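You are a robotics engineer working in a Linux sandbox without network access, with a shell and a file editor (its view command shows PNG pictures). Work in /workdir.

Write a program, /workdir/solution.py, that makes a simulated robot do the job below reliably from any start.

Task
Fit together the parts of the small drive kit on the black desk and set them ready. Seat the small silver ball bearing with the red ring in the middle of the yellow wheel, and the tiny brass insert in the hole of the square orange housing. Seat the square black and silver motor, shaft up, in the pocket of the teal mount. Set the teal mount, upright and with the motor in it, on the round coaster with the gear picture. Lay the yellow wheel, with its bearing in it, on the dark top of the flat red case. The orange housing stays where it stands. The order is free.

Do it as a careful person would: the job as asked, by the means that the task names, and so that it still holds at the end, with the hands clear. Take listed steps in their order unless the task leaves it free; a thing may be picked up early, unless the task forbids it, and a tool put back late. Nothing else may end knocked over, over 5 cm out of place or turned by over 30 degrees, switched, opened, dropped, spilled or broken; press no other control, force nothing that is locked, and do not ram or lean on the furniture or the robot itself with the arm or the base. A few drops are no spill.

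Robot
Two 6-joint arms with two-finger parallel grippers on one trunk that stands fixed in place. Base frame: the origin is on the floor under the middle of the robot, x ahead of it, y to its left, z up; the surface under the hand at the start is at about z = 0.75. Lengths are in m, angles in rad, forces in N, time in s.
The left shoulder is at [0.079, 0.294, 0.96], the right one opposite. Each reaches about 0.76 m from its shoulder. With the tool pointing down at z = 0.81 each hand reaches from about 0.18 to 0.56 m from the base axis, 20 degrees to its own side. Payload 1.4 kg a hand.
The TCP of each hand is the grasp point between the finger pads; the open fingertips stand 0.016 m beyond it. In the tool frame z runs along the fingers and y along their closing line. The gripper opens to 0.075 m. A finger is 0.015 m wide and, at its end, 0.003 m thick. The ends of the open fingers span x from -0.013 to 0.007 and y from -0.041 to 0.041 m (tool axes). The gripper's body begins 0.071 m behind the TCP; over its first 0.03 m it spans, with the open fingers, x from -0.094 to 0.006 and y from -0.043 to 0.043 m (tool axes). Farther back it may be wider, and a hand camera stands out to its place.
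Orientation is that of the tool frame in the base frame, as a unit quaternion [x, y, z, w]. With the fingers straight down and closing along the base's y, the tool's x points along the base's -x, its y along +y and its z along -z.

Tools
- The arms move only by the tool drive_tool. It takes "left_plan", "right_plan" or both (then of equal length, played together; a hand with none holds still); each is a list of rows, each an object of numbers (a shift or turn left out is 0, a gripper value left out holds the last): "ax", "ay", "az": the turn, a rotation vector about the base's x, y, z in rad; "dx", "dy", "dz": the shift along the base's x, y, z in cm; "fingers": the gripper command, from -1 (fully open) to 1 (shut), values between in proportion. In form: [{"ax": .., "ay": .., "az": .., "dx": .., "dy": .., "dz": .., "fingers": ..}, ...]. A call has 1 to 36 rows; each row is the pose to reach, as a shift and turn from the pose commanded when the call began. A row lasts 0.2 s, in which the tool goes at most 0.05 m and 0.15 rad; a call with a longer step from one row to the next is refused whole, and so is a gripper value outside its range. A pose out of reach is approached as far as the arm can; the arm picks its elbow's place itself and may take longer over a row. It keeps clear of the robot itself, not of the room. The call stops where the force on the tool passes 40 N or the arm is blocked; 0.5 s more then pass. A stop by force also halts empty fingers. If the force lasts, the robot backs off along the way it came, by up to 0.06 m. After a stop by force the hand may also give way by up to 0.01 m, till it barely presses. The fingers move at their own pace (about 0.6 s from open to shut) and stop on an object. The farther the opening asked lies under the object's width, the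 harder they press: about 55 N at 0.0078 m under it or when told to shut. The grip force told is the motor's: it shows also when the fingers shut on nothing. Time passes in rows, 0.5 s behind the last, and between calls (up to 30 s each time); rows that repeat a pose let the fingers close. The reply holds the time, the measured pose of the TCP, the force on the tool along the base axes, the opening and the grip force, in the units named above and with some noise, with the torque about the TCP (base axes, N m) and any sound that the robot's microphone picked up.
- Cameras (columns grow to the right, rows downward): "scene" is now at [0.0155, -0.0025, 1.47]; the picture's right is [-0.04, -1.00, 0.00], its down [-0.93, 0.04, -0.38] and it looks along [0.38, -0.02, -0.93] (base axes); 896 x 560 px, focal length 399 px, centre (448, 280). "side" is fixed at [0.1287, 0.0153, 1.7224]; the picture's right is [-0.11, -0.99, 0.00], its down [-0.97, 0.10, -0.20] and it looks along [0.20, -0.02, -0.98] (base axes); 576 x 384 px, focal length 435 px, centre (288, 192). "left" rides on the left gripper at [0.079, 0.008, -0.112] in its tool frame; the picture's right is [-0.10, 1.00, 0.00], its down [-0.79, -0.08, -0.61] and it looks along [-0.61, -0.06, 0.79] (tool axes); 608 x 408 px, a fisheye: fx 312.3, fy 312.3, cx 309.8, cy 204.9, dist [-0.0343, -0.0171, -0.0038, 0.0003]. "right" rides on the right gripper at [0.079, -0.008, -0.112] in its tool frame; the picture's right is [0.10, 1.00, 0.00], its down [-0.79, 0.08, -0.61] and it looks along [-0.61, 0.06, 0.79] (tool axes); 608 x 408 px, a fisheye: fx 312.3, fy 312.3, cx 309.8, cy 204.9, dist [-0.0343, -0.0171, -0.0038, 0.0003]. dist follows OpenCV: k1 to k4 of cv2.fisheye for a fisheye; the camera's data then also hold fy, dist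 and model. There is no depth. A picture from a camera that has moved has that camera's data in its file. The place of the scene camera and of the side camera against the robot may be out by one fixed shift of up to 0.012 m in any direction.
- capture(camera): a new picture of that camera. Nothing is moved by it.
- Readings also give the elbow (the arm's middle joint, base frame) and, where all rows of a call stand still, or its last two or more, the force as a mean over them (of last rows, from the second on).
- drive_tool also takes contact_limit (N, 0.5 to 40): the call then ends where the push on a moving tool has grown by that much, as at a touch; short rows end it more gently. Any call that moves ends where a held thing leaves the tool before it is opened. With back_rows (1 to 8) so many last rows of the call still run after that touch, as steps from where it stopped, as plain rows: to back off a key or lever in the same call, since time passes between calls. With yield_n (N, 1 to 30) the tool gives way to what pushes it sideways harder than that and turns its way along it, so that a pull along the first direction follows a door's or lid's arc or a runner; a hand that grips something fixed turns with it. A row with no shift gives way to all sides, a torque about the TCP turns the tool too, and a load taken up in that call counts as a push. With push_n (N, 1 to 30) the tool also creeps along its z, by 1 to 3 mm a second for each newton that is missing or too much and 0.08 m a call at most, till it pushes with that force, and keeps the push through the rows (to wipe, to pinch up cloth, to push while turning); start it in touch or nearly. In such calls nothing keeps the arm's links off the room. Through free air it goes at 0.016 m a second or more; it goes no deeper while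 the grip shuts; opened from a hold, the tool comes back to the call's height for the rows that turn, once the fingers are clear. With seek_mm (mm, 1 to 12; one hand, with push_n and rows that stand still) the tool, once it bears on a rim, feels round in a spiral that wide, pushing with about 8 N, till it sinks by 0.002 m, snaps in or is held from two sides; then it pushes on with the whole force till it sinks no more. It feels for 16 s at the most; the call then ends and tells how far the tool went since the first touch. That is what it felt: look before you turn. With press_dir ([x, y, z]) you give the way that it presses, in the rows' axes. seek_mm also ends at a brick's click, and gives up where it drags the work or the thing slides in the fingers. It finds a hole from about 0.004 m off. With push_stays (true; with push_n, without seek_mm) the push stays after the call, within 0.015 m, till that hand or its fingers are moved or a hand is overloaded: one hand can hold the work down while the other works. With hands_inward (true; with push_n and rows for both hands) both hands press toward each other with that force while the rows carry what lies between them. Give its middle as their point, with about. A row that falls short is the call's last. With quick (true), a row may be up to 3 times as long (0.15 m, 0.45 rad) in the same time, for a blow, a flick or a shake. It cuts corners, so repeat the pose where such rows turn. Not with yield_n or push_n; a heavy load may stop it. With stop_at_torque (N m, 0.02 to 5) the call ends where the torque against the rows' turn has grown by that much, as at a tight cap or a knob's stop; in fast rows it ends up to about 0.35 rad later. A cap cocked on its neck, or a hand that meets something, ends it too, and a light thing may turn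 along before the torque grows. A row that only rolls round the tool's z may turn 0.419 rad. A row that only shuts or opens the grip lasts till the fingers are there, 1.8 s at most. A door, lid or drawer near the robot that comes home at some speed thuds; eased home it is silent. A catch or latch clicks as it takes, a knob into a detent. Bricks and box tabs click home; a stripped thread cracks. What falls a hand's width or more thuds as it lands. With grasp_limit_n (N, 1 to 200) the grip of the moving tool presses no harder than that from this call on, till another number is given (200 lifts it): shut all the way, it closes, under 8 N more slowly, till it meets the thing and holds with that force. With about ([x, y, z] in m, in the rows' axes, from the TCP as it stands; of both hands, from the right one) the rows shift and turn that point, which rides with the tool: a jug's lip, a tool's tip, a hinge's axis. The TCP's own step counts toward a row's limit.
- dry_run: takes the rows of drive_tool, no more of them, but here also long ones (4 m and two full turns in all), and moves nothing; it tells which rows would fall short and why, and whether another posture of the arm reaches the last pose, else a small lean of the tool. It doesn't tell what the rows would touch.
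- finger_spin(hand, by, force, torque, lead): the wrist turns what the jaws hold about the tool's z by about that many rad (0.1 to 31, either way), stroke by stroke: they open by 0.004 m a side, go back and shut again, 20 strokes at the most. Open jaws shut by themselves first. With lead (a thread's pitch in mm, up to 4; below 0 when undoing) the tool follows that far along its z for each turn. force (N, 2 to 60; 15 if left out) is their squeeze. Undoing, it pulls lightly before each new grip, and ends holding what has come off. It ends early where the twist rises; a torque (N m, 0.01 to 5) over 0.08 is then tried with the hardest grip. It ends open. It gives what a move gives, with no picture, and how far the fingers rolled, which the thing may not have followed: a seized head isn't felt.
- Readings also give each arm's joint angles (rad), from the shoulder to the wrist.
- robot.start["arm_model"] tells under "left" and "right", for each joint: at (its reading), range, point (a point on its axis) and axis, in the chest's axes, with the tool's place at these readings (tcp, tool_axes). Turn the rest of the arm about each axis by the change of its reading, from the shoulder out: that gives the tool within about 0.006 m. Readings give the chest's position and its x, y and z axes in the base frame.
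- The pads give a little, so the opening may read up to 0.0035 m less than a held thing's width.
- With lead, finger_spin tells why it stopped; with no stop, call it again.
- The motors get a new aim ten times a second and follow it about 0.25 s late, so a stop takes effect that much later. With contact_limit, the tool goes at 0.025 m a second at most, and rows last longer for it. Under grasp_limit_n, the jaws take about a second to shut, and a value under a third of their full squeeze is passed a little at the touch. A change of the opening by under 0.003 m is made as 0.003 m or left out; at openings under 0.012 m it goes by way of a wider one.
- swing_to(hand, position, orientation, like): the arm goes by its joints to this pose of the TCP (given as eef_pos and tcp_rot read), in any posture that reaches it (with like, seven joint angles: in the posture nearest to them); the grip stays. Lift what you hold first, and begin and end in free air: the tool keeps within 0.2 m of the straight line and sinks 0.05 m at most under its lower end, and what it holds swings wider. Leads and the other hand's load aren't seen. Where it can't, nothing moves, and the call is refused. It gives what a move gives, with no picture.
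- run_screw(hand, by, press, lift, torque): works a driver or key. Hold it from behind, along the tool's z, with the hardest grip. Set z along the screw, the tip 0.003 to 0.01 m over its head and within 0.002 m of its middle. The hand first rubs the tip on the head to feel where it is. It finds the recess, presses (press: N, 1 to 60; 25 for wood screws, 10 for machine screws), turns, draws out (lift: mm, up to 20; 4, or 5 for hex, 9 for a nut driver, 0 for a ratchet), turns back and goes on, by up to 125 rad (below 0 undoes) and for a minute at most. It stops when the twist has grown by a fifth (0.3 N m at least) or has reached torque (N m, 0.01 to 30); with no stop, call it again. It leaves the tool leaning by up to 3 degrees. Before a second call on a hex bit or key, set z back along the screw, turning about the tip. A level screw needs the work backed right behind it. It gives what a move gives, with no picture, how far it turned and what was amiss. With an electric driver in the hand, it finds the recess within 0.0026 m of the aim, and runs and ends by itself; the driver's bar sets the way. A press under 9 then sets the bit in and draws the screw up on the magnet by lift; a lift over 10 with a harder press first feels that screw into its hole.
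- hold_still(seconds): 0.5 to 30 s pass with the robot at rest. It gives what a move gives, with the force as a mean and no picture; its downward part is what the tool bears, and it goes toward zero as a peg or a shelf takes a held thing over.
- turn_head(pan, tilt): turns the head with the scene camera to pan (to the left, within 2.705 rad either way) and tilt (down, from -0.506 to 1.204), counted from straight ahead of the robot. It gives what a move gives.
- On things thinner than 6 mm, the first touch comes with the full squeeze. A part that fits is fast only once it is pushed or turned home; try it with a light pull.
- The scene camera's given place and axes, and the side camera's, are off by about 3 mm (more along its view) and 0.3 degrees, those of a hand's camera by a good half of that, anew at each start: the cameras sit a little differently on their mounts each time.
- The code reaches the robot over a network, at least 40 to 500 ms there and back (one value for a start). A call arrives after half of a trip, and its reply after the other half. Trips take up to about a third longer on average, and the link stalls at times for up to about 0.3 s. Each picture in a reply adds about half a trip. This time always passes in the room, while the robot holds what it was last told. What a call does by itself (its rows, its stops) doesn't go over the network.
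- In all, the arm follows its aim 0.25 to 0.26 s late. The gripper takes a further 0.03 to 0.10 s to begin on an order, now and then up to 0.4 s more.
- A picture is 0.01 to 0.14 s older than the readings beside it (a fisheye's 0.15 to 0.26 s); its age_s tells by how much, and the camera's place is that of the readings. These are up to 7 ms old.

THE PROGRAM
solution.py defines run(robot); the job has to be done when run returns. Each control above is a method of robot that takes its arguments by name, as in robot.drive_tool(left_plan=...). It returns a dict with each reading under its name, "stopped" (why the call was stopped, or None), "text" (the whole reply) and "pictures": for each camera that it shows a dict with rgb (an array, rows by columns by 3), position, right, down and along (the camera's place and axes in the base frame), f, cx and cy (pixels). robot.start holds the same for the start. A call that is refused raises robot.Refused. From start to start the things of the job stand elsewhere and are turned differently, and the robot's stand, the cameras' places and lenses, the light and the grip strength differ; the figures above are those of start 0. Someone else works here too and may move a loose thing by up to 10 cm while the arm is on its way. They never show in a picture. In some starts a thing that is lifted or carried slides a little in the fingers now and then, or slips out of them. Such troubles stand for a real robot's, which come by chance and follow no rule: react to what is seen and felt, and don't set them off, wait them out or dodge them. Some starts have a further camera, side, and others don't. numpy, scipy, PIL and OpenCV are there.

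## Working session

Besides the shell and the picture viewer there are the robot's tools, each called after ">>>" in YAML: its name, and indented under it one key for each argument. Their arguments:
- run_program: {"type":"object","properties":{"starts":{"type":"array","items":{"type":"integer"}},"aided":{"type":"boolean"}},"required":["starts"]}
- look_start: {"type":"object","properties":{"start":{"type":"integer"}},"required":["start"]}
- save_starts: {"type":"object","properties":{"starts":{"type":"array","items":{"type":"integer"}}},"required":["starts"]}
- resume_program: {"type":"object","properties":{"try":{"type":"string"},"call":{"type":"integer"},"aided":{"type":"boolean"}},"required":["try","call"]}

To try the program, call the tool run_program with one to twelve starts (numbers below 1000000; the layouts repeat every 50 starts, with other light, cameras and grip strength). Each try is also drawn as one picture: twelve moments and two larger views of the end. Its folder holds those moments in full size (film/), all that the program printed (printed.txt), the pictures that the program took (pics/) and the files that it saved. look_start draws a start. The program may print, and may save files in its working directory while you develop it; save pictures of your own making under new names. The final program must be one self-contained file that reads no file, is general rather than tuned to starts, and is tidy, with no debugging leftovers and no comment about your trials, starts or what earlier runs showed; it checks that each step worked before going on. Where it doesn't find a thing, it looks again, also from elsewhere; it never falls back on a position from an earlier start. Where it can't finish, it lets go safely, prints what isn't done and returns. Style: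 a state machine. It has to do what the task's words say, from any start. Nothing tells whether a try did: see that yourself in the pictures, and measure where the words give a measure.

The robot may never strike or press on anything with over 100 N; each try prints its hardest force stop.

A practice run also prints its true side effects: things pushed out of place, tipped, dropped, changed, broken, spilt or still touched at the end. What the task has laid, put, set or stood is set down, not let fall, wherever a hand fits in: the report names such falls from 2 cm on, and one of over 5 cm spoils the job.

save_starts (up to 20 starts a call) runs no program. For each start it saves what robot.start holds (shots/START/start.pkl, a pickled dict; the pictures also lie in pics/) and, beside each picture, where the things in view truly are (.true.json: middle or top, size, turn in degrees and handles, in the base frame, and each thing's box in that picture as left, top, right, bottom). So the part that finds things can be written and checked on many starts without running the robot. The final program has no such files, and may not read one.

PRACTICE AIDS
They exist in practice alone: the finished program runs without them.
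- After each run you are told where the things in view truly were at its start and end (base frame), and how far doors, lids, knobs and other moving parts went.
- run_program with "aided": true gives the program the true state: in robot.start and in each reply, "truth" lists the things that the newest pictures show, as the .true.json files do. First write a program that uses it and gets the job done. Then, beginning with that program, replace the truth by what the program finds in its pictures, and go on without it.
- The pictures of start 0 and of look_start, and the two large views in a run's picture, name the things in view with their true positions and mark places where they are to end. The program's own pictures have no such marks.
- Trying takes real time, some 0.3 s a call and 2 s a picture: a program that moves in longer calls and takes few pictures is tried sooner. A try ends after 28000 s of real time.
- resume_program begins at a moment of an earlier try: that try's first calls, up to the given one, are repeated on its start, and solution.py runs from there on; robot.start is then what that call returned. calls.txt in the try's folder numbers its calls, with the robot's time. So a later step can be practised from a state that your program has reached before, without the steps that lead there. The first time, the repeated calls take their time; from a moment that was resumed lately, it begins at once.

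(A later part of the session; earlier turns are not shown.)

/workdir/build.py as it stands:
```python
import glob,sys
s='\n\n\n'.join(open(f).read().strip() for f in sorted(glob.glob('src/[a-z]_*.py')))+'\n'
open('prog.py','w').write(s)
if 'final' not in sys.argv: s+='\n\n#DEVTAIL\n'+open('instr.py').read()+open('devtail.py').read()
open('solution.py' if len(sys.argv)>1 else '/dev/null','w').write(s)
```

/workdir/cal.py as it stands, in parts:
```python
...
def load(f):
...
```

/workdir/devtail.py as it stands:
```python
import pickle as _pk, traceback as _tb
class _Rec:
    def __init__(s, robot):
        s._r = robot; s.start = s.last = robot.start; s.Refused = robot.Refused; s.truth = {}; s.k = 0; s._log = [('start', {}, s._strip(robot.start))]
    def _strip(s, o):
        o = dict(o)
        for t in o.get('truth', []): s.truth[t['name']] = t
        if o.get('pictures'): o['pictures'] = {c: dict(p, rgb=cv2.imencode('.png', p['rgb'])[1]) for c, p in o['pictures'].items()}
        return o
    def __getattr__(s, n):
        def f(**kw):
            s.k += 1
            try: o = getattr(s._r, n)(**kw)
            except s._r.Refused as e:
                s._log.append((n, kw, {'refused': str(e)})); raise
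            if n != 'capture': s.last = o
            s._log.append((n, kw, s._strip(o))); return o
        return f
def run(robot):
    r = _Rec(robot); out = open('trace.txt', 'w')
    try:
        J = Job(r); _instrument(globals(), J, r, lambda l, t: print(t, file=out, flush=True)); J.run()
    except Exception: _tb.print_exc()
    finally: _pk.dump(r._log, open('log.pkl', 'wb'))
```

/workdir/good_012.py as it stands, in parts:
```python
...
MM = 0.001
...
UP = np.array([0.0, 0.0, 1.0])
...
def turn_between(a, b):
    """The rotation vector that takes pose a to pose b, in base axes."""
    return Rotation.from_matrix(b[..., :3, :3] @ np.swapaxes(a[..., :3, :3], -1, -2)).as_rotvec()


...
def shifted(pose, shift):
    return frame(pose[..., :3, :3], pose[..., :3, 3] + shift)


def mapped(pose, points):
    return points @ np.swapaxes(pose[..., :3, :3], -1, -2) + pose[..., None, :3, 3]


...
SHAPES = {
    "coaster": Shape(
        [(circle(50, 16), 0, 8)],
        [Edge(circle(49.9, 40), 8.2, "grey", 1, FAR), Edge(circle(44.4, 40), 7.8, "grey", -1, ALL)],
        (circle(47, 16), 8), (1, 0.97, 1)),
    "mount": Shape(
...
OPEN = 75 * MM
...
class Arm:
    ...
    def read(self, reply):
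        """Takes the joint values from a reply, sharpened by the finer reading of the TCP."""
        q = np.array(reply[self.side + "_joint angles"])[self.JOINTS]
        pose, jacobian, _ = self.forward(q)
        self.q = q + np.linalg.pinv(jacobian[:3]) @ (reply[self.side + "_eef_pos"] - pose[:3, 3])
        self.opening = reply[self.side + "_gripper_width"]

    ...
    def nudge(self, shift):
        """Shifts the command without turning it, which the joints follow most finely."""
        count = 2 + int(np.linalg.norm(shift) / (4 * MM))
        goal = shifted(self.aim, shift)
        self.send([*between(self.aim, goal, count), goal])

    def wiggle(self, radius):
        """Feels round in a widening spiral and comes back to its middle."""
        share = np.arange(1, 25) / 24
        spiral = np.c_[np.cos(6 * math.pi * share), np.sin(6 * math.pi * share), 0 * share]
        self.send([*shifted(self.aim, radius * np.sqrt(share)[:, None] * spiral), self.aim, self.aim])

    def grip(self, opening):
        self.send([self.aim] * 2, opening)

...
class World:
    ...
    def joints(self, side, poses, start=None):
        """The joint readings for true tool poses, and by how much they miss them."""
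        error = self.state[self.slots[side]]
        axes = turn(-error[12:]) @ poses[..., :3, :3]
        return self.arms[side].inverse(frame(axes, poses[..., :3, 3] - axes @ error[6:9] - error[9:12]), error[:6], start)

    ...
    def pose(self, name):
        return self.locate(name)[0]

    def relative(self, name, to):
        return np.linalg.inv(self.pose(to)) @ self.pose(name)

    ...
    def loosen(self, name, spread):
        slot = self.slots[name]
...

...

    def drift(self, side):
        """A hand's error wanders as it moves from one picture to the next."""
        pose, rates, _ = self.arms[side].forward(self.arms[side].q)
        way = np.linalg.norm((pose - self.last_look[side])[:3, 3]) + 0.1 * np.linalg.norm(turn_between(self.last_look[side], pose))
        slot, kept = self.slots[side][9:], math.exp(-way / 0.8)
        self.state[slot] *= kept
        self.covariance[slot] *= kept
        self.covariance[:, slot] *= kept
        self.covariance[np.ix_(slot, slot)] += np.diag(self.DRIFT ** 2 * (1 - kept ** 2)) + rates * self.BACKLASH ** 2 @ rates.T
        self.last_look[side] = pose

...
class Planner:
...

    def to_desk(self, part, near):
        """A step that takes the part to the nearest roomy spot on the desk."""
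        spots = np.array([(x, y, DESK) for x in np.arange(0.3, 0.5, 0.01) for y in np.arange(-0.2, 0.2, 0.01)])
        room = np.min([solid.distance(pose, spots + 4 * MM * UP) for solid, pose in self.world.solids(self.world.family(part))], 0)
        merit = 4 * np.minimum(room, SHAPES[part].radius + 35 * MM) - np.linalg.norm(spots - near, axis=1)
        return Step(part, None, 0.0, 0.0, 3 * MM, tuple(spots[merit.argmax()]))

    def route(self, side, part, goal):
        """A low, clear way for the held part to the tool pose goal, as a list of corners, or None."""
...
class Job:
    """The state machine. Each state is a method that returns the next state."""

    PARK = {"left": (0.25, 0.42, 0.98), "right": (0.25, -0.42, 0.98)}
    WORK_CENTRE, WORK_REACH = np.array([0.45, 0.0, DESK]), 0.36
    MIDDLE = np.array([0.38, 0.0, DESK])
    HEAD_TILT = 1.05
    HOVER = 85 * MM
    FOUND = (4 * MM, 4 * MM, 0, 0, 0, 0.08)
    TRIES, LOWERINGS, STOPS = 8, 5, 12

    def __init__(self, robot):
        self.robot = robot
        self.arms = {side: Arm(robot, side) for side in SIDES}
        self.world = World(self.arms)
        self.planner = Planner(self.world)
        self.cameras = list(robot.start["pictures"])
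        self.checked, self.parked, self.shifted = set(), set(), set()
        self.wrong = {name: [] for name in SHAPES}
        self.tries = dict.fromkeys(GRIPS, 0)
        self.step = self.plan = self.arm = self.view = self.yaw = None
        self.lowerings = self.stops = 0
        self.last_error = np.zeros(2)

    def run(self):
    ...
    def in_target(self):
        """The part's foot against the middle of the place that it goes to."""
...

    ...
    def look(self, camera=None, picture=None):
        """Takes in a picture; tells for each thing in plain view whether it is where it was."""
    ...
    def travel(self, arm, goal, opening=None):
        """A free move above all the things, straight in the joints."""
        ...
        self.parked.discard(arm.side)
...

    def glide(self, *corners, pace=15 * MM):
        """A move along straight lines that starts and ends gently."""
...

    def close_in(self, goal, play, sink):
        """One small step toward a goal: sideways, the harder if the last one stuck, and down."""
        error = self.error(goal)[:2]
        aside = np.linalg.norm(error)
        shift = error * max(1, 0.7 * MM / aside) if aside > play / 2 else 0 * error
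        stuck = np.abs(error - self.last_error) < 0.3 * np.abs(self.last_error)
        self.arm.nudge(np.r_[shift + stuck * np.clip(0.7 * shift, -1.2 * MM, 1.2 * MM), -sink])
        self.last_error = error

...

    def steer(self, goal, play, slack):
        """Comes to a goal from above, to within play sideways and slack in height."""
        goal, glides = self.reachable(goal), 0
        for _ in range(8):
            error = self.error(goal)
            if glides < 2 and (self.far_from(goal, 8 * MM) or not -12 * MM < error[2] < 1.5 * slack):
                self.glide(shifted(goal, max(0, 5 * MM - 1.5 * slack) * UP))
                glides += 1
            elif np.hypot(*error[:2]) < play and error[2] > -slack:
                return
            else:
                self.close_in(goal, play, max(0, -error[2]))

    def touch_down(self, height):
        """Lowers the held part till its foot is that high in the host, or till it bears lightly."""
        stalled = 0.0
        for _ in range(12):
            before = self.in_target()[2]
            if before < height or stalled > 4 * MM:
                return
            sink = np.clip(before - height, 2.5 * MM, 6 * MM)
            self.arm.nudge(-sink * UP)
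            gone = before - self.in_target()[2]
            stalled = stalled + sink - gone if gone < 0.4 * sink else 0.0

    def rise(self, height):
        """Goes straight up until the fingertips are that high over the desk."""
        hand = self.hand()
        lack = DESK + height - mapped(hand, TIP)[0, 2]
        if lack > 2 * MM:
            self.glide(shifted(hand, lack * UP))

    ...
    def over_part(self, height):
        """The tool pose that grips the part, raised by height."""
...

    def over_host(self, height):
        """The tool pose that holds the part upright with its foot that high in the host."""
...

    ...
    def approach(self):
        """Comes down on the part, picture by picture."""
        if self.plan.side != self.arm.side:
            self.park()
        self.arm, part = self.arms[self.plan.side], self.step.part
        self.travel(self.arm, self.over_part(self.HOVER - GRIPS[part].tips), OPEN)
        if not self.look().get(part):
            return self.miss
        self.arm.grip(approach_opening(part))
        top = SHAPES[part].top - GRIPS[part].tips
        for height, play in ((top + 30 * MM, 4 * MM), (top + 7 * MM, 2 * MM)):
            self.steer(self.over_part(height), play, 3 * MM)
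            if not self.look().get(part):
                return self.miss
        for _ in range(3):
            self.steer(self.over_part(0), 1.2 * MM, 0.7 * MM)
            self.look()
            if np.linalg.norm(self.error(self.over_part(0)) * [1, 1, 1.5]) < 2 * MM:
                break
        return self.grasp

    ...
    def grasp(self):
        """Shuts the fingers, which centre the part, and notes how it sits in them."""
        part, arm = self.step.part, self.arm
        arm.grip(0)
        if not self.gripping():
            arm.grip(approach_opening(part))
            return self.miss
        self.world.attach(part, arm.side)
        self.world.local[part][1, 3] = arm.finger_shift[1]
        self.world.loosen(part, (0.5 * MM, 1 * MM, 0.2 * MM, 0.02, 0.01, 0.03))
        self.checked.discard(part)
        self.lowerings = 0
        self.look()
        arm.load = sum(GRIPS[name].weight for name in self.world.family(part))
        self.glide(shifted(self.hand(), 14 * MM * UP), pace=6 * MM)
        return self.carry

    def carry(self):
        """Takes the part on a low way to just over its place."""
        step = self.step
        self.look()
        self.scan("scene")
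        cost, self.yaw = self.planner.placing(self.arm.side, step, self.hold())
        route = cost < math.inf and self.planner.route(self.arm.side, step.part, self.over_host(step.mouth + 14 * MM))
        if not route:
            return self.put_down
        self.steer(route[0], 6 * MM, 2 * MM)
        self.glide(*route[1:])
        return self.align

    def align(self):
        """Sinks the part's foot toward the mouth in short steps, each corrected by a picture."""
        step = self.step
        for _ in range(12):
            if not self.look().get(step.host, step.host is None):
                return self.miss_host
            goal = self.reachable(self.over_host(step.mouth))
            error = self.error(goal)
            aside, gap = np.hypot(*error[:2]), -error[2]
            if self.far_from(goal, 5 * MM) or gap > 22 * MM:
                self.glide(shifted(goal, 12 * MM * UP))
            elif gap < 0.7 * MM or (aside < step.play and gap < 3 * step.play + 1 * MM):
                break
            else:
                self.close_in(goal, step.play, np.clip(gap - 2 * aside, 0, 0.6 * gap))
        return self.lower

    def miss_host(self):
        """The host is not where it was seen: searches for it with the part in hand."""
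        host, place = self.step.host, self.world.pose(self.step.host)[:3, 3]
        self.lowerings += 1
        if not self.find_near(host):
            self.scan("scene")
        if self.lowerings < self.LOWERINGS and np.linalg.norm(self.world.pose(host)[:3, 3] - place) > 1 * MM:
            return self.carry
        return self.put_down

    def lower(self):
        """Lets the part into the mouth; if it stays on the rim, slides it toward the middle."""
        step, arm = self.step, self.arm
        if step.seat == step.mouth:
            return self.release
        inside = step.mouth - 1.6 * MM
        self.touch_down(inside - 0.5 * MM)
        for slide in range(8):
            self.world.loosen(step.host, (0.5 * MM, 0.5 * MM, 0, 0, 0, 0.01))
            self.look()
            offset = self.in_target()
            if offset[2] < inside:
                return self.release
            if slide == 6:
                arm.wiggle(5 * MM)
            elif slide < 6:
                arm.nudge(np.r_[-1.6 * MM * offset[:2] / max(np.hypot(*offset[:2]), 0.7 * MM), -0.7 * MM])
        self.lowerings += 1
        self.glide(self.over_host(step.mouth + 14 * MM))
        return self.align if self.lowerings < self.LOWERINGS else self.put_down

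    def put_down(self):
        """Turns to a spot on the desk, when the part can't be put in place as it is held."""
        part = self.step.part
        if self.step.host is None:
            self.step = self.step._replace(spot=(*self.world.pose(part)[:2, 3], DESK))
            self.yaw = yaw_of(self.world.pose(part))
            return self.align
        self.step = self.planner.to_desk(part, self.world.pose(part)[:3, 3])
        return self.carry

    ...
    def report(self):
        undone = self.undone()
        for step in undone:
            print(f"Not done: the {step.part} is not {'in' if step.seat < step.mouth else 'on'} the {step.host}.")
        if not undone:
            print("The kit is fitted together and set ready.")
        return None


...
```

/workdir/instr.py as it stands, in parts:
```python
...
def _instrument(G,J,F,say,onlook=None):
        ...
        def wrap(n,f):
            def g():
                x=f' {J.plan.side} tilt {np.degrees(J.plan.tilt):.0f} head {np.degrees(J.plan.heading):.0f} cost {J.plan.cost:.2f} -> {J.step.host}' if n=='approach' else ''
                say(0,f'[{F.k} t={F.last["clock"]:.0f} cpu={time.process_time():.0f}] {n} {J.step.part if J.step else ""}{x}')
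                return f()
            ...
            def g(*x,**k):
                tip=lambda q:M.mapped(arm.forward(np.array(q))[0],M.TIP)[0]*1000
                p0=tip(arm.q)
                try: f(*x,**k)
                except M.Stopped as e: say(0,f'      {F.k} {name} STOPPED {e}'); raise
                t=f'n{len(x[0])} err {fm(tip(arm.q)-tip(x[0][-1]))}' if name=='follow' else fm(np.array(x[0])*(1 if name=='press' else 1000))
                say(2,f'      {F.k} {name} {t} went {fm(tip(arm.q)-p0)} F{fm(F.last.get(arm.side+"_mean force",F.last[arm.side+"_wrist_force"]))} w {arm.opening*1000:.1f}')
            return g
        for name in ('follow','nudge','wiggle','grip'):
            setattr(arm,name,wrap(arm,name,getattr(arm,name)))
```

```bash
cd /workdir && cp good_012.py solution.py; python - <<'EOF'
import pickle,numpy as np
np.set_printoptions(precision=1,suppress=True,linewidth=200)
O=pickle.load(open('runs/014_start0/x4.pkl','rb'))
for s in ('left','right'):
  for v in 'PQR':
    T=[o for o in O if o[0]==s and o[1]==v]; e=np.array([o[4]-[o[2],o[3],0] for o in T]); dq=np.array([o[5] for o in T])
    print(s,v,'sd',e.std(0).round(2).tolist(),'dq mean',dq.mean(0),'sd',dq.std(0)); print(e.T)
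EOF
```

```text
left P sd [0.73, 0.47, 0.85] dq mean [ 1.2  1.2 -4.3  1.   0.1  0.8] sd [1.3 3.  5.9 4.2 2.  2.6]
[[-0.3  0.7  2.2  0.2  0.3  0.6  1.3  1.   0.9  1.   1.3  0.7  1.3  2.   2.   1.3 -0.5]
 [-0.5  0.  -0.7 -0.5 -1.1 -1.4 -0.9  0.  -0.6 -0.5 -0.4 -0.1 -0.4 -1.2 -0.6  0.4  0.1]
 [ 1.1 -0.   0.4 -1.1  0.2  0.2  2.   0.7 -0.  -0.4  1.5  0.7  1.5  0.8  0.6  0.7 -1.4]]
left Q sd [0.79, 0.41, 0.75] dq mean [ 2.5  3.7 -3.  -1.2  2.3  1.1] sd [1.2 2.4 4.7 2.8 1.4 2.3]
[[ 0.7  1.2  0.9  0.3  0.4  0.3  1.4  2.2  0.1  1.9  0.  -0.9 -0.1  0.5  1.6  1.3  1.8]
 [-0.5 -0.6 -0.5 -0.5 -0.9 -0.7 -0.8 -0.5 -0.7 -1.4  0.1 -1.6 -0.3 -1.1 -0.6 -0.1 -0.8]
 [-0.4 -0.2 -0.9 -1.3 -1.  -0.6  0.2 -0.1 -1.1 -0.9 -0.3 -2.2 -2.2 -2.  -1.  -1.2  0.4]]
left R sd [0.97, 0.55, 0.66] dq mean [ 0.8 -2.4 -0.1 -5.   2.9  1.9] sd [1.5 2.8 4.4 2.4 1.8 2.4]
[[ 2.8  2.2  1.5  1.8  1.1  2.   2.2  0.9  1.6  2.   2.1  2.   1.9 -0.7 -0.7  2.8  1.9]
 [ 0.8 -0.3 -0.6  0.2  0.  -0.4 -0.   0.4  0.7  0.  -0.  -0.2 -0.  -0.3 -0.4  1.6  0.7]
 [-0.3  1.   1.1  0.8  0.5  1.3  1.6  0.2  0.4  1.   0.5  1.6  0.8  0.5 -0.6  1.8 -0.2]]
right P sd [1.95, 0.74, 3.41] dq mean [-0.5  9.5 -6.1  0.  -7.4 -4.4] sd [1.9 6.1 5.8 5.9 3.7 2.1]
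[[ 7.7  0.4  0.8 -0.9 -0.   2.2  1.9 -0.4 -0.4 -0.4  0.3 -0.6 -0.8 -0.3  0.3 -0.1  0.9]
 [ 0.5  2.4  1.7  2.4  1.6  1.4  0.7  0.5  0.7  1.1 -0.1  0.5  0.3  0.5  0.5  0.4  0.1]
 [ 9.2 -4.2 -2.8 -5.5 -3.5 -3.   1.6 -2.9 -3.  -3.  -3.3 -5.8 -5.  -3.5 -4.2 -5.8 -2.7]]
right Q sd [0.77, 0.34, 1.2] dq mean [-0.8 14.4 -5.2  0.4 -6.  -5. ] sd [0.8 2.  4.4 3.8 1.4 2.3]
[[ 0.8 -0.2 -0.7 -1.3 -0.9 -0.6 -0.8 -0.9  0.7  0.1 -1.4 -0.4  1.1 -0.9  0.3  0.2 -1.5]
 [ 0.3  1.   0.4 -0.1  0.4 -0.   0.1  0.7  0.6  1.   0.2  0.1  0.4  1.   0.4  0.2  0.6]
 [-4.6 -4.7 -6.4 -7.  -4.6 -6.8 -5.3 -6.3 -3.5 -5.2 -6.7 -4.4 -3.7 -6.8 -5.5 -4.1 -7.4]]
right R sd [1.5, 0.92, 2.2] dq mean [ -1.6  14.3 -14.9   3.   -6.5  -4.3] sd [1.8 1.6 7.3 6.5 2.3 2.4]
[[ 2.8  0.8 -0.1  1.4  0.1  3.6  3.8  2.8  2.4  2.6  5.1  0.1  1.2 -0.2  3.   2.4  1.4]
 [ 1.  -0.1  0.1  0.8  1.   1.3  0.8  0.7  0.3 -0.3  0.9 -0.2 -0.4 -1.5 -2.3  0.5  0.4]
 [-2.2 -3.4 -4.1 -3.9 -4.8 -0.4  1.5 -0.6  1.3 -3.7 -0.5 -6.1 -3.6 -3.3 -2.4 -5.3 -4.7]]
```

```bash
cd /workdir
cat > ed.py <<'EOF'
def sub(p,a,b):
    s=open(p).read(); assert s.count(a)==1,(p,a,s.count(a)); open(p,'w').write(s.replace(a,b))
def cut(p,a,b,new=''):
    s=open(p).read(); assert s.count(a)==1,(p,a,s.count(a)); i=s.index(a); j=s.index(b,i); open(p,'w').write(s[:i]+new+s[j:])
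A,B,C,D,E,F,G=['/workdir/src/'+n+'.py' for n in 'a_geometry b_things c_view d_arm e_world f_plan g_job'.split()]
EOF
python - <<'EOF'
from ed import *
cut(D,'    def wiggle(self','    def grip(self')
sub('instr.py',"('follow','nudge','wiggle','grip')","('follow','nudge','grip')")
cut(G,'    def close_in(','    def touch_down(','''    def steer(self, goal, play, slack):
        """Comes to a goal to within play sideways and slack in height; soft joints may need some tries."""
        goal = self.world.hand(self.arm.side, self.world.joints(self.arm.side, goal, self.arm.q)[0])
        bias = np.zeros(3)
        for attempt in range(6):
            error = self.error(goal)
            beside = np.hypot(*error[:2]) > play or np.linalg.norm(turn_between(self.hand(), goal)) > 0.04
            if not beside and abs(error[2]) < slack:
                return
            if not beside and -6 * MM < error[2] < 0:
                self.arm.nudge(error[2] * UP)
            else:
                self.glide(shifted(goal, bias))
                bias += 0.4 * np.clip(self.error(goal), -4 * MM, 4 * MM)

''')
sub(G,'        self.last_error = np.zeros(2)\n','        self.bias = np.zeros(3)\n')
sub(G,'TRIES, LOWERINGS, STOPS = 8, 5, 12','TRIES, LOWERINGS, STOPS = 8, 12, 12')
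sub(G,'''        self.lowerings = 0
''','''        self.lowerings, self.bias = 0, np.zeros(3)
''')
sub(G,'''            self.steer(self.over_part(0), 1.2 * MM, 0.7 * MM)
            self.look()
            if np.linalg.norm(self.error(self.over_part(0)) * [1, 1, 1.5]) < 2 * MM:
''','''            self.steer(self.over_part(0), 1.5 * MM, 0.9 * MM)
            self.look()
            if np.linalg.norm(self.error(self.over_part(0)) * [1, 1, 1.5]) < 2.4 * MM:
''')
sub(G,'self.steer(route[0], 6 * MM, 2 * MM)','self.steer(route[0], 6 * MM, 4 * MM)')
cut(G,'    def align(','    def miss_host(','''    def align(self):
        """Comes down to just over the mouth, picture by picture."""
        step = self.step
        for gap in (5, 4, 4, 4):
            if not self.look().get(step.host, step.host is None):
                return self.miss_host
            offset = self.in_target()
            aside = np.hypot(*offset[:2])
            if aside < 1 * MM + step.play and offset[2] < step.mouth + 7 * MM:
                break
            self.glide(shifted(self.over_host(step.mouth + gap * MM + min(aside, 8 * MM) / 2), self.bias))
        return self.lower

''')
cut(G,'    def lower(','    def put_down(','''    def lower(self):
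        """Lets the part into the mouth; if it lands on the rim, learns from that and lifts it again."""
        step, side = self.step, self.arm.side
        if step.seat == step.mouth:
            return self.release
        inside = step.mouth - 1.8 * MM
        self.glide(*(shifted(self.over_host(step.mouth + gap * MM), self.bias) for gap in (1.5, -1.5)), pace=3 * MM)
        self.touch_down(inside - 0.7 * MM)
        self.world.loosen(step.host, (0.5 * MM, 0.5 * MM, 0, 0, 0, 0.01))
        self.look()
        if self.in_target()[2] < inside:
            return self.release
        self.bias -= 0.3 * np.clip(self.in_target(), -2 * MM, 2 * MM) * (1 - UP)
        self.world.slide_along_sight(step.part, side, step.mouth - self.in_target()[2])
        self.lowerings += 1
        self.glide(shifted(self.hand(), 10 * MM * UP))
        return self.align if self.lowerings < self.LOWERINGS else self.put_down

''')
sub(G,'''        hand = self.hand()
        self.travel(arm, shifted(hand, math.copysign(0.08, hand[1, 1] * self.PARK[arm.side][1]) * hand[:3, 1]), OPEN)
''','''        self.travel(arm, self.planner.side_view(arm.side), OPEN)
''')
sub(F,'    def to_desk(','''    def side_view(self, side):
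        """The easiest pose from which the hand's camera sees the same spot from another side."""
        hand = self.world.pose(side)
        poses = shifted(hand, np.array([way * hand[:3, 1] - [back, 0, 0] for way in (0.08, -0.08) for back in (0, 0.03)]))
        costs = self.costs(side, poses, OPEN, ()) + poses[:, 0, 3]
        return poses[costs.argmin()] if costs.min() < math.inf else hand

    def to_desk(''')
sub(E,'    def drift(','''    def slide_along_sight(self, name, side, rise):
        """Corrects a held thing's height by touch, so that it stays where the hand's camera sees it."""
        local, up = self.relative(name, side), self.pose(side)[2, :3]
        sight = mapped(local, SHAPES[name].top * UP)[0] - self.arms[side].mount[:3, 3]
        self.local[name] = shifted(self.local[name], sight * rise / (sight @ up))

    def drift(''')
EOF
python build.py dev; python -c "import solution"
cat > summ.py <<'EOF'
"""summ.py RUNPREFIX: one line of states per try"""
import sys,glob,re,pickle,numpy as np
from instr import _TN
for d in sorted(glob.glob('runs/'+sys.argv[1]+'_start*'),key=lambda d:int(d.split('start')[1])):
    T=open(d+'/trace.txt').read(); out=[]
    for m in re.finditer(r'^\[(\d+) t=(\d+) cpu=\d+\] (\w+) ?(\w*)(.*)$',T,re.M):
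        k,t,s,p,x=m.groups()
        if s=='approach': x=x.split(); out.append(f'\n   {k}:{p}>{x[-1]} {x[0][0]}{x[2]}/{x[4]} c{x[6]}')
        elif s=='lower': out.append('L')
        elif s not in ('choose','survey','align','grasp','release','check','begin','carry','report'): out.append(f'{s.upper()}@{k}')
    print(d,f't={t} calls={k}',open(d+'/printed.txt').read().strip()[-300:].replace('The kit is fitted together and set ready.','OK'),' '.join(out).replace('L L','LL').replace('L L','LL'))
EOF
python summ.py 012
```

```text
runs/012_start0 t=324 calls=259 OK 
   4:insert>housing l0/-60 c0.16 L 
   46:bearing>wheel l0/-30 c0.17 LL 
   137:motor>mount r0/50 c0.22 L 
   181:wheel>case l34/-45 c0.76 L 
   224:mount>coaster r0/83 c0.43 L
runs/012_start6 t=280 calls=236 OK 
   4:insert>housing l0/-30 c0.15 L 
   54:bearing>wheel l0/-15 c0.17 L 
   102:motor>mount r0/57 c0.22 LL 
   167:wheel>case l34/-60 c0.81 L 
   204:mount>coaster r0/80 c0.26 L
```

>>> run_program:
  starts: [1,2,3,4,5,7]
  aided: true

```text
start 1: the program ran to its end; ended at 288 s after 205 calls; force stops 0; side effects: none; picture: runs/015_start1/film.png
truly, at the start (base frame, m): ball bearing middle [0.381, 0.158, 0.753], turned -143.0 degrees; idler wheel middle [0.341, 0.227, 0.758], turned -157.0 degrees; sensor housing middle [0.439, 0.089, 0.762], turned -99.0 degrees; stepper motor middle [0.514, -0.122, 0.78], turned 21.0 degrees; motor mount middle [0.327, -0.011, 0.762], turned -33.0 degrees; coaster middle [0.504, -0.025, 0.754], turned 100.0 degrees; memory card case middle [0.572, 0.115, 0.76], turned 3.0 degrees
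truly, at the end (base frame, m): ball bearing middle [0.575, 0.115, 0.786], turned -128.0 degrees; idler wheel middle [0.575, 0.114, 0.778], turned -157.0 degrees; threaded insert middle [0.438, 0.088, 0.774], turned 41.0 degrees; sensor housing middle [0.438, 0.087, 0.762], turned -99.0 degrees; stepper motor middle [0.507, -0.025, 0.793], turned 29.0 degrees; motor mount middle [0.505, -0.025, 0.77], turned 30.0 degrees; coaster middle [0.504, -0.025, 0.754], turned 100.0 degrees; memory card case middle [0.572, 0.115, 0.76], turned 3.0 degrees; mouse mat middle [0.482, 0.47, 0.751], turned -48.0 degrees; computer mouse middle [0.52, 0.51, 0.771], turned -40.0 degrees; small printer print head middle [0.56, -0.455, 0.778], slid to 0.0 (shut -0.135, open 0.005); small printer arm middle [0.581, -0.46, 0.777], slid to -0.0003 (shut -0.112, open 0.08); keyboard enter key middle [0.292, 0.758, 0.772], slid to -0.0 (shut 0.0, open 0.002); keyboard escape key middle [0.318, 0.788, 0.772], slid to -0.0 (shut 0.0, open 0.002); round sign middle [0.5, -0.385, 0.626], turned -90.0 degrees; small printer start button middle [0.46, -0.498, 0.604], slid to -0.0 (shut 0.0, open 0.002)
truly, parts that move: keyboard enter key slides from 0 (shut) to 2 (open) mm: -0 at the start, -0 to -0 on the way, -0 at the end; keyboard escape key slides from 0 (shut) to 2 (open) mm: -0 at the start, -0 to -0 on the way, -0 at the end; wide monitor power button slides from 0 (shut) to 2 (open) mm: -0 at the start, -0 to -0 on the way, -0 at the end; small printer print head slides from -135 (shut) to 5 (open) mm: 0 at the start, 0 to 0 on the way, 0 at the end; small printer arm slides from -112 (shut) to 80 (open) mm: -0.3 at the start, -0.3 to -0.3 on the way, -0.3 at the end; small printer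 start button slides from 0 (shut) to 2 (open) mm: -0 at the start, -0 to -0 on the way, -0 at the end; small printer bed slides from -10 (shut) to 120 (open) mm: -0 at the start, -0 to -0 on the way, -0 at the end; upright monitor power button slides from 0 (shut) to 2 (open) mm: -0 at the start, -0 to -0 on the way, -0 at the end
The kit is fitted together and set ready.

start 2: the program ran to its end; ended at 421 s after 292 calls; force stops 0; side effects: none; picture: runs/015_start2/film.png
truly, at the start (base frame, m): ball bearing middle [0.513, 0.125, 0.753], turned 58.0 degrees; idler wheel middle [0.366, 0.089, 0.758], turned 97.0 degrees; sensor housing middle [0.506, -0.099, 0.762], turned -98.0 degrees; stepper motor middle [0.493, -0.178, 0.78], turned -122.0 degrees; motor mount middle [0.465, 0.014, 0.762], turned 92.0 degrees; coaster middle [0.6, -0.07, 0.754], turned 0.0 degrees; memory card case middle [0.637, 0.087, 0.76], turned -179.0 degrees; keyboard enter key middle [0.342, 0.658, 0.772], slid to -0.0 (shut 0.0, open 0.002); keyboard escape key middle [0.368, 0.688, 0.772], slid to -0.0 (shut 0.0, open 0.002); keyboard middle [0.272, 0.71, 0.762], turned -41.0 degrees; keyboard space key middle [0.2, 0.719, 0.772], slid to -0.0 (shut 0.0, open 0.002); mouse mat middle [0.532, 0.37, 0.751], turned -48.0 degrees; computer mouse middle [0.57, 0.41, 0.771], turned -40.0 degrees; keyboard shift key middle [0.133, 0.778, 0.772], slid to -0.0 (shut 0.0, open 0.002); wide monitor power button middle [0.697, 0.521, 0.924], slid to -0.0 (shut 0.0, open 0.002)
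truly, at the end (base frame, m): ball bearing middle [0.618, 0.128, 0.786], turned 133.0 degrees; idler wheel middle [0.618, 0.128, 0.778], turned 126.0 degrees; sensor housing middle [0.507, -0.101, 0.762], turned -96.0 degrees; stepper motor middle [0.599, -0.07, 0.793], turned 15.0 degrees; motor mount middle [0.6, -0.071, 0.77], turned 15.0 degrees; coaster middle [0.6, -0.07, 0.754], turned 0.0 degrees; memory card case middle [0.616, 0.128, 0.76], turned 166.0 degrees; keyboard space key middle [0.2, 0.719, 0.772], slid to -0.0 (shut 0.0, open 0.002); keyboard middle [0.272, 0.71, 0.762], turned -41.0 degrees; mouse mat middle [0.532, 0.37, 0.751], turned -48.0 degrees; computer mouse middle [0.57, 0.41, 0.771], turned -40.0 degrees; small printer print head middle [0.61, -0.555, 0.778], slid to 0.0 (shut -0.135, open 0.005)
truly, parts that move: keyboard enter key slides from 0 (shut) to 2 (open) mm: -0 at the start, -0 to -0 on the way, -0 at the end; keyboard escape key slides from 0 (shut) to 2 (open) mm: -0 at the start, -0 to -0 on the way, -0 at the end; keyboard space key slides from 0 (shut) to 2 (open) mm: -0 at the start, -0 to -0 on the way, -0 at the end; keyboard shift key slides from 0 (shut) to 2 (open) mm: -0 at the start, -0 to -0 on the way, -0 at the end; wide monitor power button slides from 0 (shut) to 2 (open) mm: -0 at the start, -0 to -0 on the way, -0 at the end; small printer print head slides from -135 (shut) to 5 (open) mm: 0 at the start, 0 to 0 on the way, 0 at the end; upright monitor power button slides from 0 (shut) to 2 (open) mm: -0 at the start, -0 to -0 on the way, -0 at the end; moon lamp power button slides from 0 (shut) to 2 (open) mm: -0 at the start, -0 to -0 on the way, -0 at the end
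Not done: the mount is not on the coaster.

start 3: the program ran to its end; ended at 326 s after 240 calls; force stops 0; side effects: none; picture: runs/015_start3/film.png
truly, at the start (base frame, m): ball bearing middle [0.398, 0.228, 0.753], turned -125.0 degrees; idler wheel middle [0.265, 0.12, 0.758], turned -179.0 degrees; threaded insert middle [0.412, 0.072, 0.754], turned 157.0 degrees; sensor housing middle [0.344, 0.12, 0.762], turned 73.0 degrees; stepper motor middle [0.348, -0.175, 0.78], turned -79.0 degrees; motor mount middle [0.304, -0.016, 0.762], turned 172.0 degrees; coaster middle [0.45, -0.041, 0.754], turned 68.0 degrees; memory card case middle [0.539, 0.186, 0.76], turned -170.0 degrees; mouse mat middle [0.432, 0.47, 0.751], turned -48.0 degrees; marker pen middle [0.678, 0.127, 0.845], turned 0.0 degrees; moon lamp middle [0.685, -0.085, 0.893], turned -60.0 degrees; marker pen middle [0.678, 0.093, 0.835], turned 0.0 degrees; computer mouse middle [0.47, 0.51, 0.771], turned -40.0 degrees
truly, at the end (base frame, m): ball bearing middle [0.543, 0.184, 0.786], turned -49.0 degrees; idler wheel middle [0.543, 0.185, 0.778], turned -90.0 degrees; threaded insert middle [0.344, 0.12, 0.774], turned 154.0 degrees; sensor housing middle [0.344, 0.12, 0.762], turned 73.0 degrees; stepper motor middle [0.451, -0.042, 0.793], turned 14.0 degrees; motor mount middle [0.451, -0.041, 0.77], turned -165.0 degrees; coaster middle [0.45, -0.041, 0.754], turned 68.0 degrees; memory card case middle [0.539, 0.186, 0.76], turned -170.0 degrees; mouse mat middle [0.432, 0.47, 0.751], turned -48.0 degrees; computer mouse middle [0.47, 0.51, 0.771], turned -40.0 degrees; small printer print head middle [0.51, -0.455, 0.778], slid to 0.0 (shut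 -0.135, open 0.005); small printer arm middle [0.531, -0.46, 0.777], slid to -0.0003 (shut -0.112, open 0.08); wide monitor power button middle [0.597, 0.621, 0.924], slid to -0.0 (shut 0.0, open 0.002); round sign middle [0.45, -0.385, 0.626], turned -90.0 degrees; small printer start button middle [0.41, -0.498, 0.604], slid to -0.0 (shut 0.0, open 0.002); small printer bed middle [0.454, -0.385, 0.619], slid to -0.0 (shut -0.01, open 0.12)
truly, parts that move: keyboard enter key slides from 0 (shut) to 2 (open) mm: -0 at the start, -0 to -0 on the way, -0 at the end; wide monitor power button slides from 0 (shut) to 2 (open) mm: -0 at the start, -0 to -0 on the way, -0 at the end; keyboard escape key slides from 0 (shut) to 2 (open) mm: -0 at the start, -0 to -0 on the way, -0 at the end; small printer print head slides from -135 (shut) to 5 (open) mm: 0 at the start, 0 to 0 on the way, 0 at the end; small printer arm slides from -112 (shut) to 80 (open) mm: -0.3 at the start, -0.3 to -0.3 on the way, -0.3 at the end; small printer bed slides from -10 (shut) to 120 (open) mm: -0 at the start, -0 to -0 on the way, -0 at the end; moon lamp power button slides from 0 (shut) to 2 (open) mm: -0 at the start, -0 to -0 on the way, -0 at the end; small printer start button slides from 0 (shut) to 2 (open) mm: -0 at the start, -0 to -0 on the way, -0 at the end
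The kit is fitted together and set ready.

start 4: the program ran to its end; ended at 407 s after 243 calls; force stops 0; side effects: none; picture: runs/015_start4/film.png
truly, at the start (base frame, m): ball bearing middle [0.455, 0.153, 0.753], turned 84.0 degrees; idler wheel middle [0.383, 0.109, 0.758], turned 103.0 degrees; threaded insert middle [0.42, 0.17, 0.754], turned 179.0 degrees; sensor housing middle [0.495, 0.008, 0.762], turned -136.0 degrees; stepper motor middle [0.506, -0.074, 0.78], turned 91.0 degrees; motor mount middle [0.378, 0.013, 0.762], turned 70.0 degrees; coaster middle [0.6, -0.02, 0.754], turned 0.0 degrees; memory card case middle [0.63, 0.106, 0.76], turned -149.0 degrees; mouse mat middle [0.532, 0.42, 0.751], turned -48.0 degrees; computer mouse middle [0.57, 0.46, 0.771], turned -40.0 degrees
truly, at the end (base frame, m): ball bearing middle [0.633, 0.108, 0.786], turned 127.0 degrees; idler wheel middle [0.633, 0.107, 0.778], turned 145.0 degrees; threaded insert middle [0.497, 0.008, 0.774], turned 59.0 degrees; sensor housing middle [0.497, 0.007, 0.762], turned -136.0 degrees; stepper motor middle [0.602, -0.021, 0.793], turned 120.0 degrees; motor mount middle [0.601, -0.02, 0.77], turned 30.0 degrees; coaster middle [0.6, -0.02, 0.754], turned 0.0 degrees; memory card case middle [0.63, 0.106, 0.76], turned -149.0 degrees; mouse mat middle [0.532, 0.42, 0.751], turned -48.0 degrees; keyboard enter key middle [0.342, 0.708, 0.772], slid to -0.0 (shut 0.0, open 0.002); computer mouse middle [0.57, 0.46, 0.771], turned -40.0 degrees; keyboard escape key middle [0.368, 0.738, 0.772], slid to -0.0 (shut 0.0, open 0.002); keyboard space key middle [0.2, 0.769, 0.772], slid to -0.0 (shut 0.0, open 0.002); keyboard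 middle [0.272, 0.76, 0.762], turned -41.0 degrees; small printer print head middle [0.61, -0.505, 0.778], slid to 0.0 (shut -0.135, open 0.005); small printer arm middle [0.631, -0.51, 0.777], slid to -0.0003 (shut -0.112, open 0.08)
truly, parts that move: keyboard enter key slides from 0 (shut) to 2 (open) mm: -0 at the start, -0 to -0 on the way, -0 at the end; keyboard escape key slides from 0 (shut) to 2 (open) mm: -0 at the start, -0 to -0 on the way, -0 at the end; small printer print head slides from -135 (shut) to 5 (open) mm: 0 at the start, 0 to 0 on the way, 0 at the end; small printer arm slides from -112 (shut) to 80 (open) mm: -0.3 at the start, -0.3 to -0.3 on the way, -0.3 at the end; keyboard space key slides from 0 (shut) to 2 (open) mm: -0 at the start, -0 to -0 on the way, -0 at the end; upright monitor power button slides from 0 (shut) to 2 (open) mm: -0 at the start, -0 to -0 on the way, -0 at the end; moon lamp power button slides from 0 (shut) to 2 (open) mm: -0 at the start, -0 to -0 on the way, -0 at the end; small printer bed slides from -10 (shut) to 120 (open) mm: -0 at the start, -0 to -0 on the way, -0 at the end
Not done: the mount is not on the coaster.

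start 5: the program ran to its end; ended at 647 s after 428 calls; force stops 0; side effects: none; picture: runs/015_start5/film.png
truly, at the start (base frame, m): ball bearing middle [0.488, 0.166, 0.753], turned -82.0 degrees; idler wheel middle [0.416, 0.115, 0.758], turned 45.0 degrees; threaded insert middle [0.506, 0.123, 0.754], turned 58.0 degrees; sensor housing middle [0.496, -0.041, 0.762], turned -7.0 degrees; stepper motor middle [0.365, -0.163, 0.78], turned -171.0 degrees; motor mount middle [0.399, -0.011, 0.762], turned 176.0 degrees; coaster middle [0.6, -0.02, 0.754], turned 0.0 degrees; memory card case middle [0.621, 0.128, 0.76], turned 73.0 degrees; mouse mat middle [0.532, 0.42, 0.751], turned -48.0 degrees; computer mouse middle [0.57, 0.46, 0.771], turned -40.0 degrees
truly, at the end (base frame, m): ball bearing middle [0.623, 0.126, 0.786], turned -36.0 degrees; idler wheel middle [0.624, 0.127, 0.778], turned 87.0 degrees; sensor housing middle [0.501, -0.043, 0.762], turned -7.0 degrees; stepper motor middle [0.607, -0.018, 0.793], turned -150.0 degrees; motor mount middle [0.605, -0.018, 0.77], turned -150.0 degrees; coaster middle [0.6, -0.02, 0.754], turned 0.0 degrees; memory card case middle [0.621, 0.128, 0.76], turned 73.0 degrees; mouse mat middle [0.532, 0.42, 0.751], turned -48.0 degrees; keyboard enter key middle [0.342, 0.708, 0.772], slid to -0.0 (shut 0.0, open 0.002); computer mouse middle [0.57, 0.46, 0.771], turned -40.0 degrees; keyboard middle [0.272, 0.76, 0.762], turned -41.0 degrees; keyboard space key middle [0.2, 0.769, 0.772], slid to -0.0 (shut 0.0, open 0.002); small printer print head middle [0.61, -0.505, 0.778], slid to 0.0 (shut -0.135, open 0.005); small printer arm middle [0.631, -0.51, 0.777],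 slid to -0.0003 (shut -0.112, open 0.08)
truly, parts that move: keyboard enter key slides from 0 (shut) to 2 (open) mm: -0 at the start, -0 to -0 on the way, -0 at the end; keyboard escape key slides from 0 (shut) to 2 (open) mm: -0 at the start, -0 to -0 on the way, -0 at the end; small printer print head slides from -135 (shut) to 5 (open) mm: 0 at the start, 0 to 0 on the way, 0 at the end; small printer arm slides from -112 (shut) to 80 (open) mm: -0.3 at the start, -0.3 to -0.3 on the way, -0.3 at the end; keyboard space key slides from 0 (shut) to 2 (open) mm: -0 at the start, -0 to -0 on the way, -0 at the end; upright monitor power button slides from 0 (shut) to 2 (open) mm: -0 at the start, -0 to -0 on the way, -0 at the end; moon lamp power button slides from 0 (shut) to 2 (open) mm: -0 at the start, -0 to -0 on the way, -0 at the end; small printer bed slides from -10 (shut) to 120 (open) mm: -0 at the start, -0 to -0 on the way, -0 at the end
The kit is fitted together and set ready.

start 7: the program ran to its end; ended at 304 s after 185 calls; force stops 0; side effects: none; picture: runs/015_start7/film.png
truly, at the start (base frame, m): ball bearing middle [0.44, 0.181, 0.753], turned -153.0 degrees; idler wheel middle [0.266, 0.22, 0.758], turned 145.0 degrees; sensor housing middle [0.284, 0.13, 0.762], turned -113.0 degrees; stepper motor middle [0.406, -0.13, 0.78], turned 6.0 degrees; motor mount middle [0.294, -0.103, 0.762], turned -101.0 degrees; coaster middle [0.437, 0.023, 0.754], turned -92.0 degrees; memory card case middle [0.539, 0.162, 0.76], turned 166.0 degrees; mouse mat middle [0.432, 0.47, 0.751], turned -48.0 degrees; computer mouse middle [0.47, 0.51, 0.771], turned -40.0 degrees; marker pen middle [0.678, 0.127, 0.845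], turned 0.0 degrees; marker pen middle [0.678, 0.093, 0.835], turned 0.0 degrees; marker pen middle [0.712, 0.127, 0.85], turned 0.0 degrees; moon lamp power button middle [0.638, -0.112, 0.806], slid to -0.0 (shut 0.0, open 0.002); pen cup middle [0.695, 0.11, 0.802], turned 0.0 degrees; marker pen middle [0.712, 0.093, 0.84], turned 0.0 degrees; moon lamp middle [0.685, -0.085, 0.893], turned -60.0 degrees
truly, at the end (base frame, m): ball bearing middle [0.543, 0.161, 0.786], turned -108.0 degrees; idler wheel middle [0.544, 0.16, 0.778], turned -140.0 degrees; threaded insert middle [0.283, 0.129, 0.774], turned 80.0 degrees; sensor housing middle [0.283, 0.128, 0.762], turned -113.0 degrees; stepper motor middle [0.437, 0.023, 0.793], turned 164.0 degrees; motor mount middle [0.436, 0.025, 0.77], turned -16.0 degrees; coaster middle [0.437, 0.023, 0.754], turned -92.0 degrees; memory card case middle [0.539, 0.162, 0.76], turned 166.0 degrees; mouse mat middle [0.432, 0.47, 0.751], turned -48.0 degrees; computer mouse middle [0.47, 0.51, 0.771], turned -40.0 degrees; small printer print head middle [0.51, -0.455, 0.778], slid to 0.0 (shut -0.135, open 0.005); small printer arm middle [0.531, -0.46, 0.777], slid to -0.0003 (shut -0.112, open 0.08); wide monitor power button middle [0.597, 0.621, 0.924], slid to -0.0 (shut 0.0, open 0.002); round sign middle [0.45, -0.385, 0.626], turned -90.0 degrees; small printer start button middle [0.41, -0.498, 0.604], slid to -0.0 (shut 0.0, open 0.002); small printer bed middle [0.454, -0.385, 0.619], slid to -0.0 (shut -0.01, open 0.12)
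truly, parts that move: moon lamp power button slides from 0 (shut) to 2 (open) mm: -0 at the start, -0 to -0 on the way, -0 at the end; keyboard enter key slides from 0 (shut) to 2 (open) mm: -0 at the start, -0 to -0 on the way, -0 at the end; wide monitor power button slides from 0 (shut) to 2 (open) mm: -0 at the start, -0 to -0 on the way, -0 at the end; keyboard escape key slides from 0 (shut) to 2 (open) mm: -0 at the start, -0 to -0 on the way, -0 at the end; small printer print head slides from -135 (shut) to 5 (open) mm: 0 at the start, 0 to 0 on the way, 0 at the end; small printer arm slides from -112 (shut) to 80 (open) mm: -0.3 at the start, -0.3 to -0.3 on the way, -0.3 at the end; small printer start button slides from 0 (shut) to 2 (open) mm: -0 at the start, -0 to -0 on the way, -0 at the end; small printer bed slides from -10 (shut) to 120 (open) mm: -0 at the start, -0 to -0 on the way, -0 at the end
The kit is fitted together and set ready.
```

```bash
cd /workdir && python summ.py 015
```

```text
runs/015_start1 t=288 calls=205 OK 
   4:insert>housing l0/-15 c0.15 L 
   38:bearing>wheel l0/-30 c0.17 L 
   70:motor>mount r0/291 c0.31 PUT_DOWN@84 PUT_DOWN@86 L 
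   98:motor>mount r0/112 c0.33 L 
   143:wheel>case l34/0 c0.76 L 
   172:mount>coaster r15/327 c0.62 L
runs/015_start2 t=421 calls=292 Not done: the mount is not on the coaster. 
   4:insert>housing r15/0 c0.49 L 
   49:bearing>wheel l0/-75 c0.24 LLL 
   105:motor>mount r15/58 c0.52 RECOVER@122 STRAY@123 
   128:motor>mount r15/98 c0.57 PUT_DOWN@145 L 
   164:motor>mount r15/30 c0.55 L 
   200:wheel>case l34/-45 c0.83 L 
   231:mount>coaster r30/92 c0.83 L STRAY@262 LOOK_AROUND@266
runs/015_start3 t=326 calls=240 OK 
   4:insert>housing l0/-30 c0.15 LL 
   48:bearing>wheel l0/-15 c0.17 MISS@53 
   57:bearing>wheel l0/-30 c0.19 LLL 
   114:motor>mount r0/11 c0.22 LL 
   164:wheel>case l34/-90 c0.80 L 
   207:mount>coaster r0/352 c0.30 L
runs/015_start4 t=407 calls=243 Not done: the mount is not on the coaster. 
   4:insert>housing l0/-30 c0.31 MISS_HOST@23 MISS_HOST@32 LLL 
   81:bearing>wheel l0/-30 c0.17 L 
   117:motor>mount r8/1 c0.39 L 
   154:wheel>case l34/-45 c0.79 L 
   185:mount>coaster r30/68 c0.85 L STRAY@213 LOOK_AROUND@217
runs/015_start5 t=646 calls=428 OK 
   4:insert>housing l20/-15 c0.58 MISS_HOST@21 PUT_DOWN@22 L 
   49:insert>housing r15/45 c0.47 MISS@54 
   60:insert>housing l25/0 c0.63 L 
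   96:bearing>wheel l0/-15 c0.17 LLL MISS_HOST@141 LLLLLLLL PUT_DOWN@205 L 
   223:bearing>wheel l0/-30 c0.16 LL 
   269:motor>mount r0/9 c0.22 L 
   304:wheel>case l38/-45 c0.84 L 
   339:mount>coaster r34/9 c0.87 RECOVER@355 STRAY@356 
   362:mount>coaster r34/12 c0.86 MISS@364 
   367:mount>coaster r34/13 c0.86 RECOVER@384 STRAY@385 
   390:mount>coaster r34/14 c0.86 MISS@392 
   395:mount>coaster r34/16 c0.86 L
runs/015_start7 t=304 calls=185 OK 
   4:insert>housing l0/-105 c0.26 L 
   48:bearing>wheel l0/-15 c0.17 L 
   84:motor>mount r0/6 c0.22 L 
   120:wheel>case l34/-75 c0.86 L 
   152:mount>coaster l0/260 c0.28 L
```

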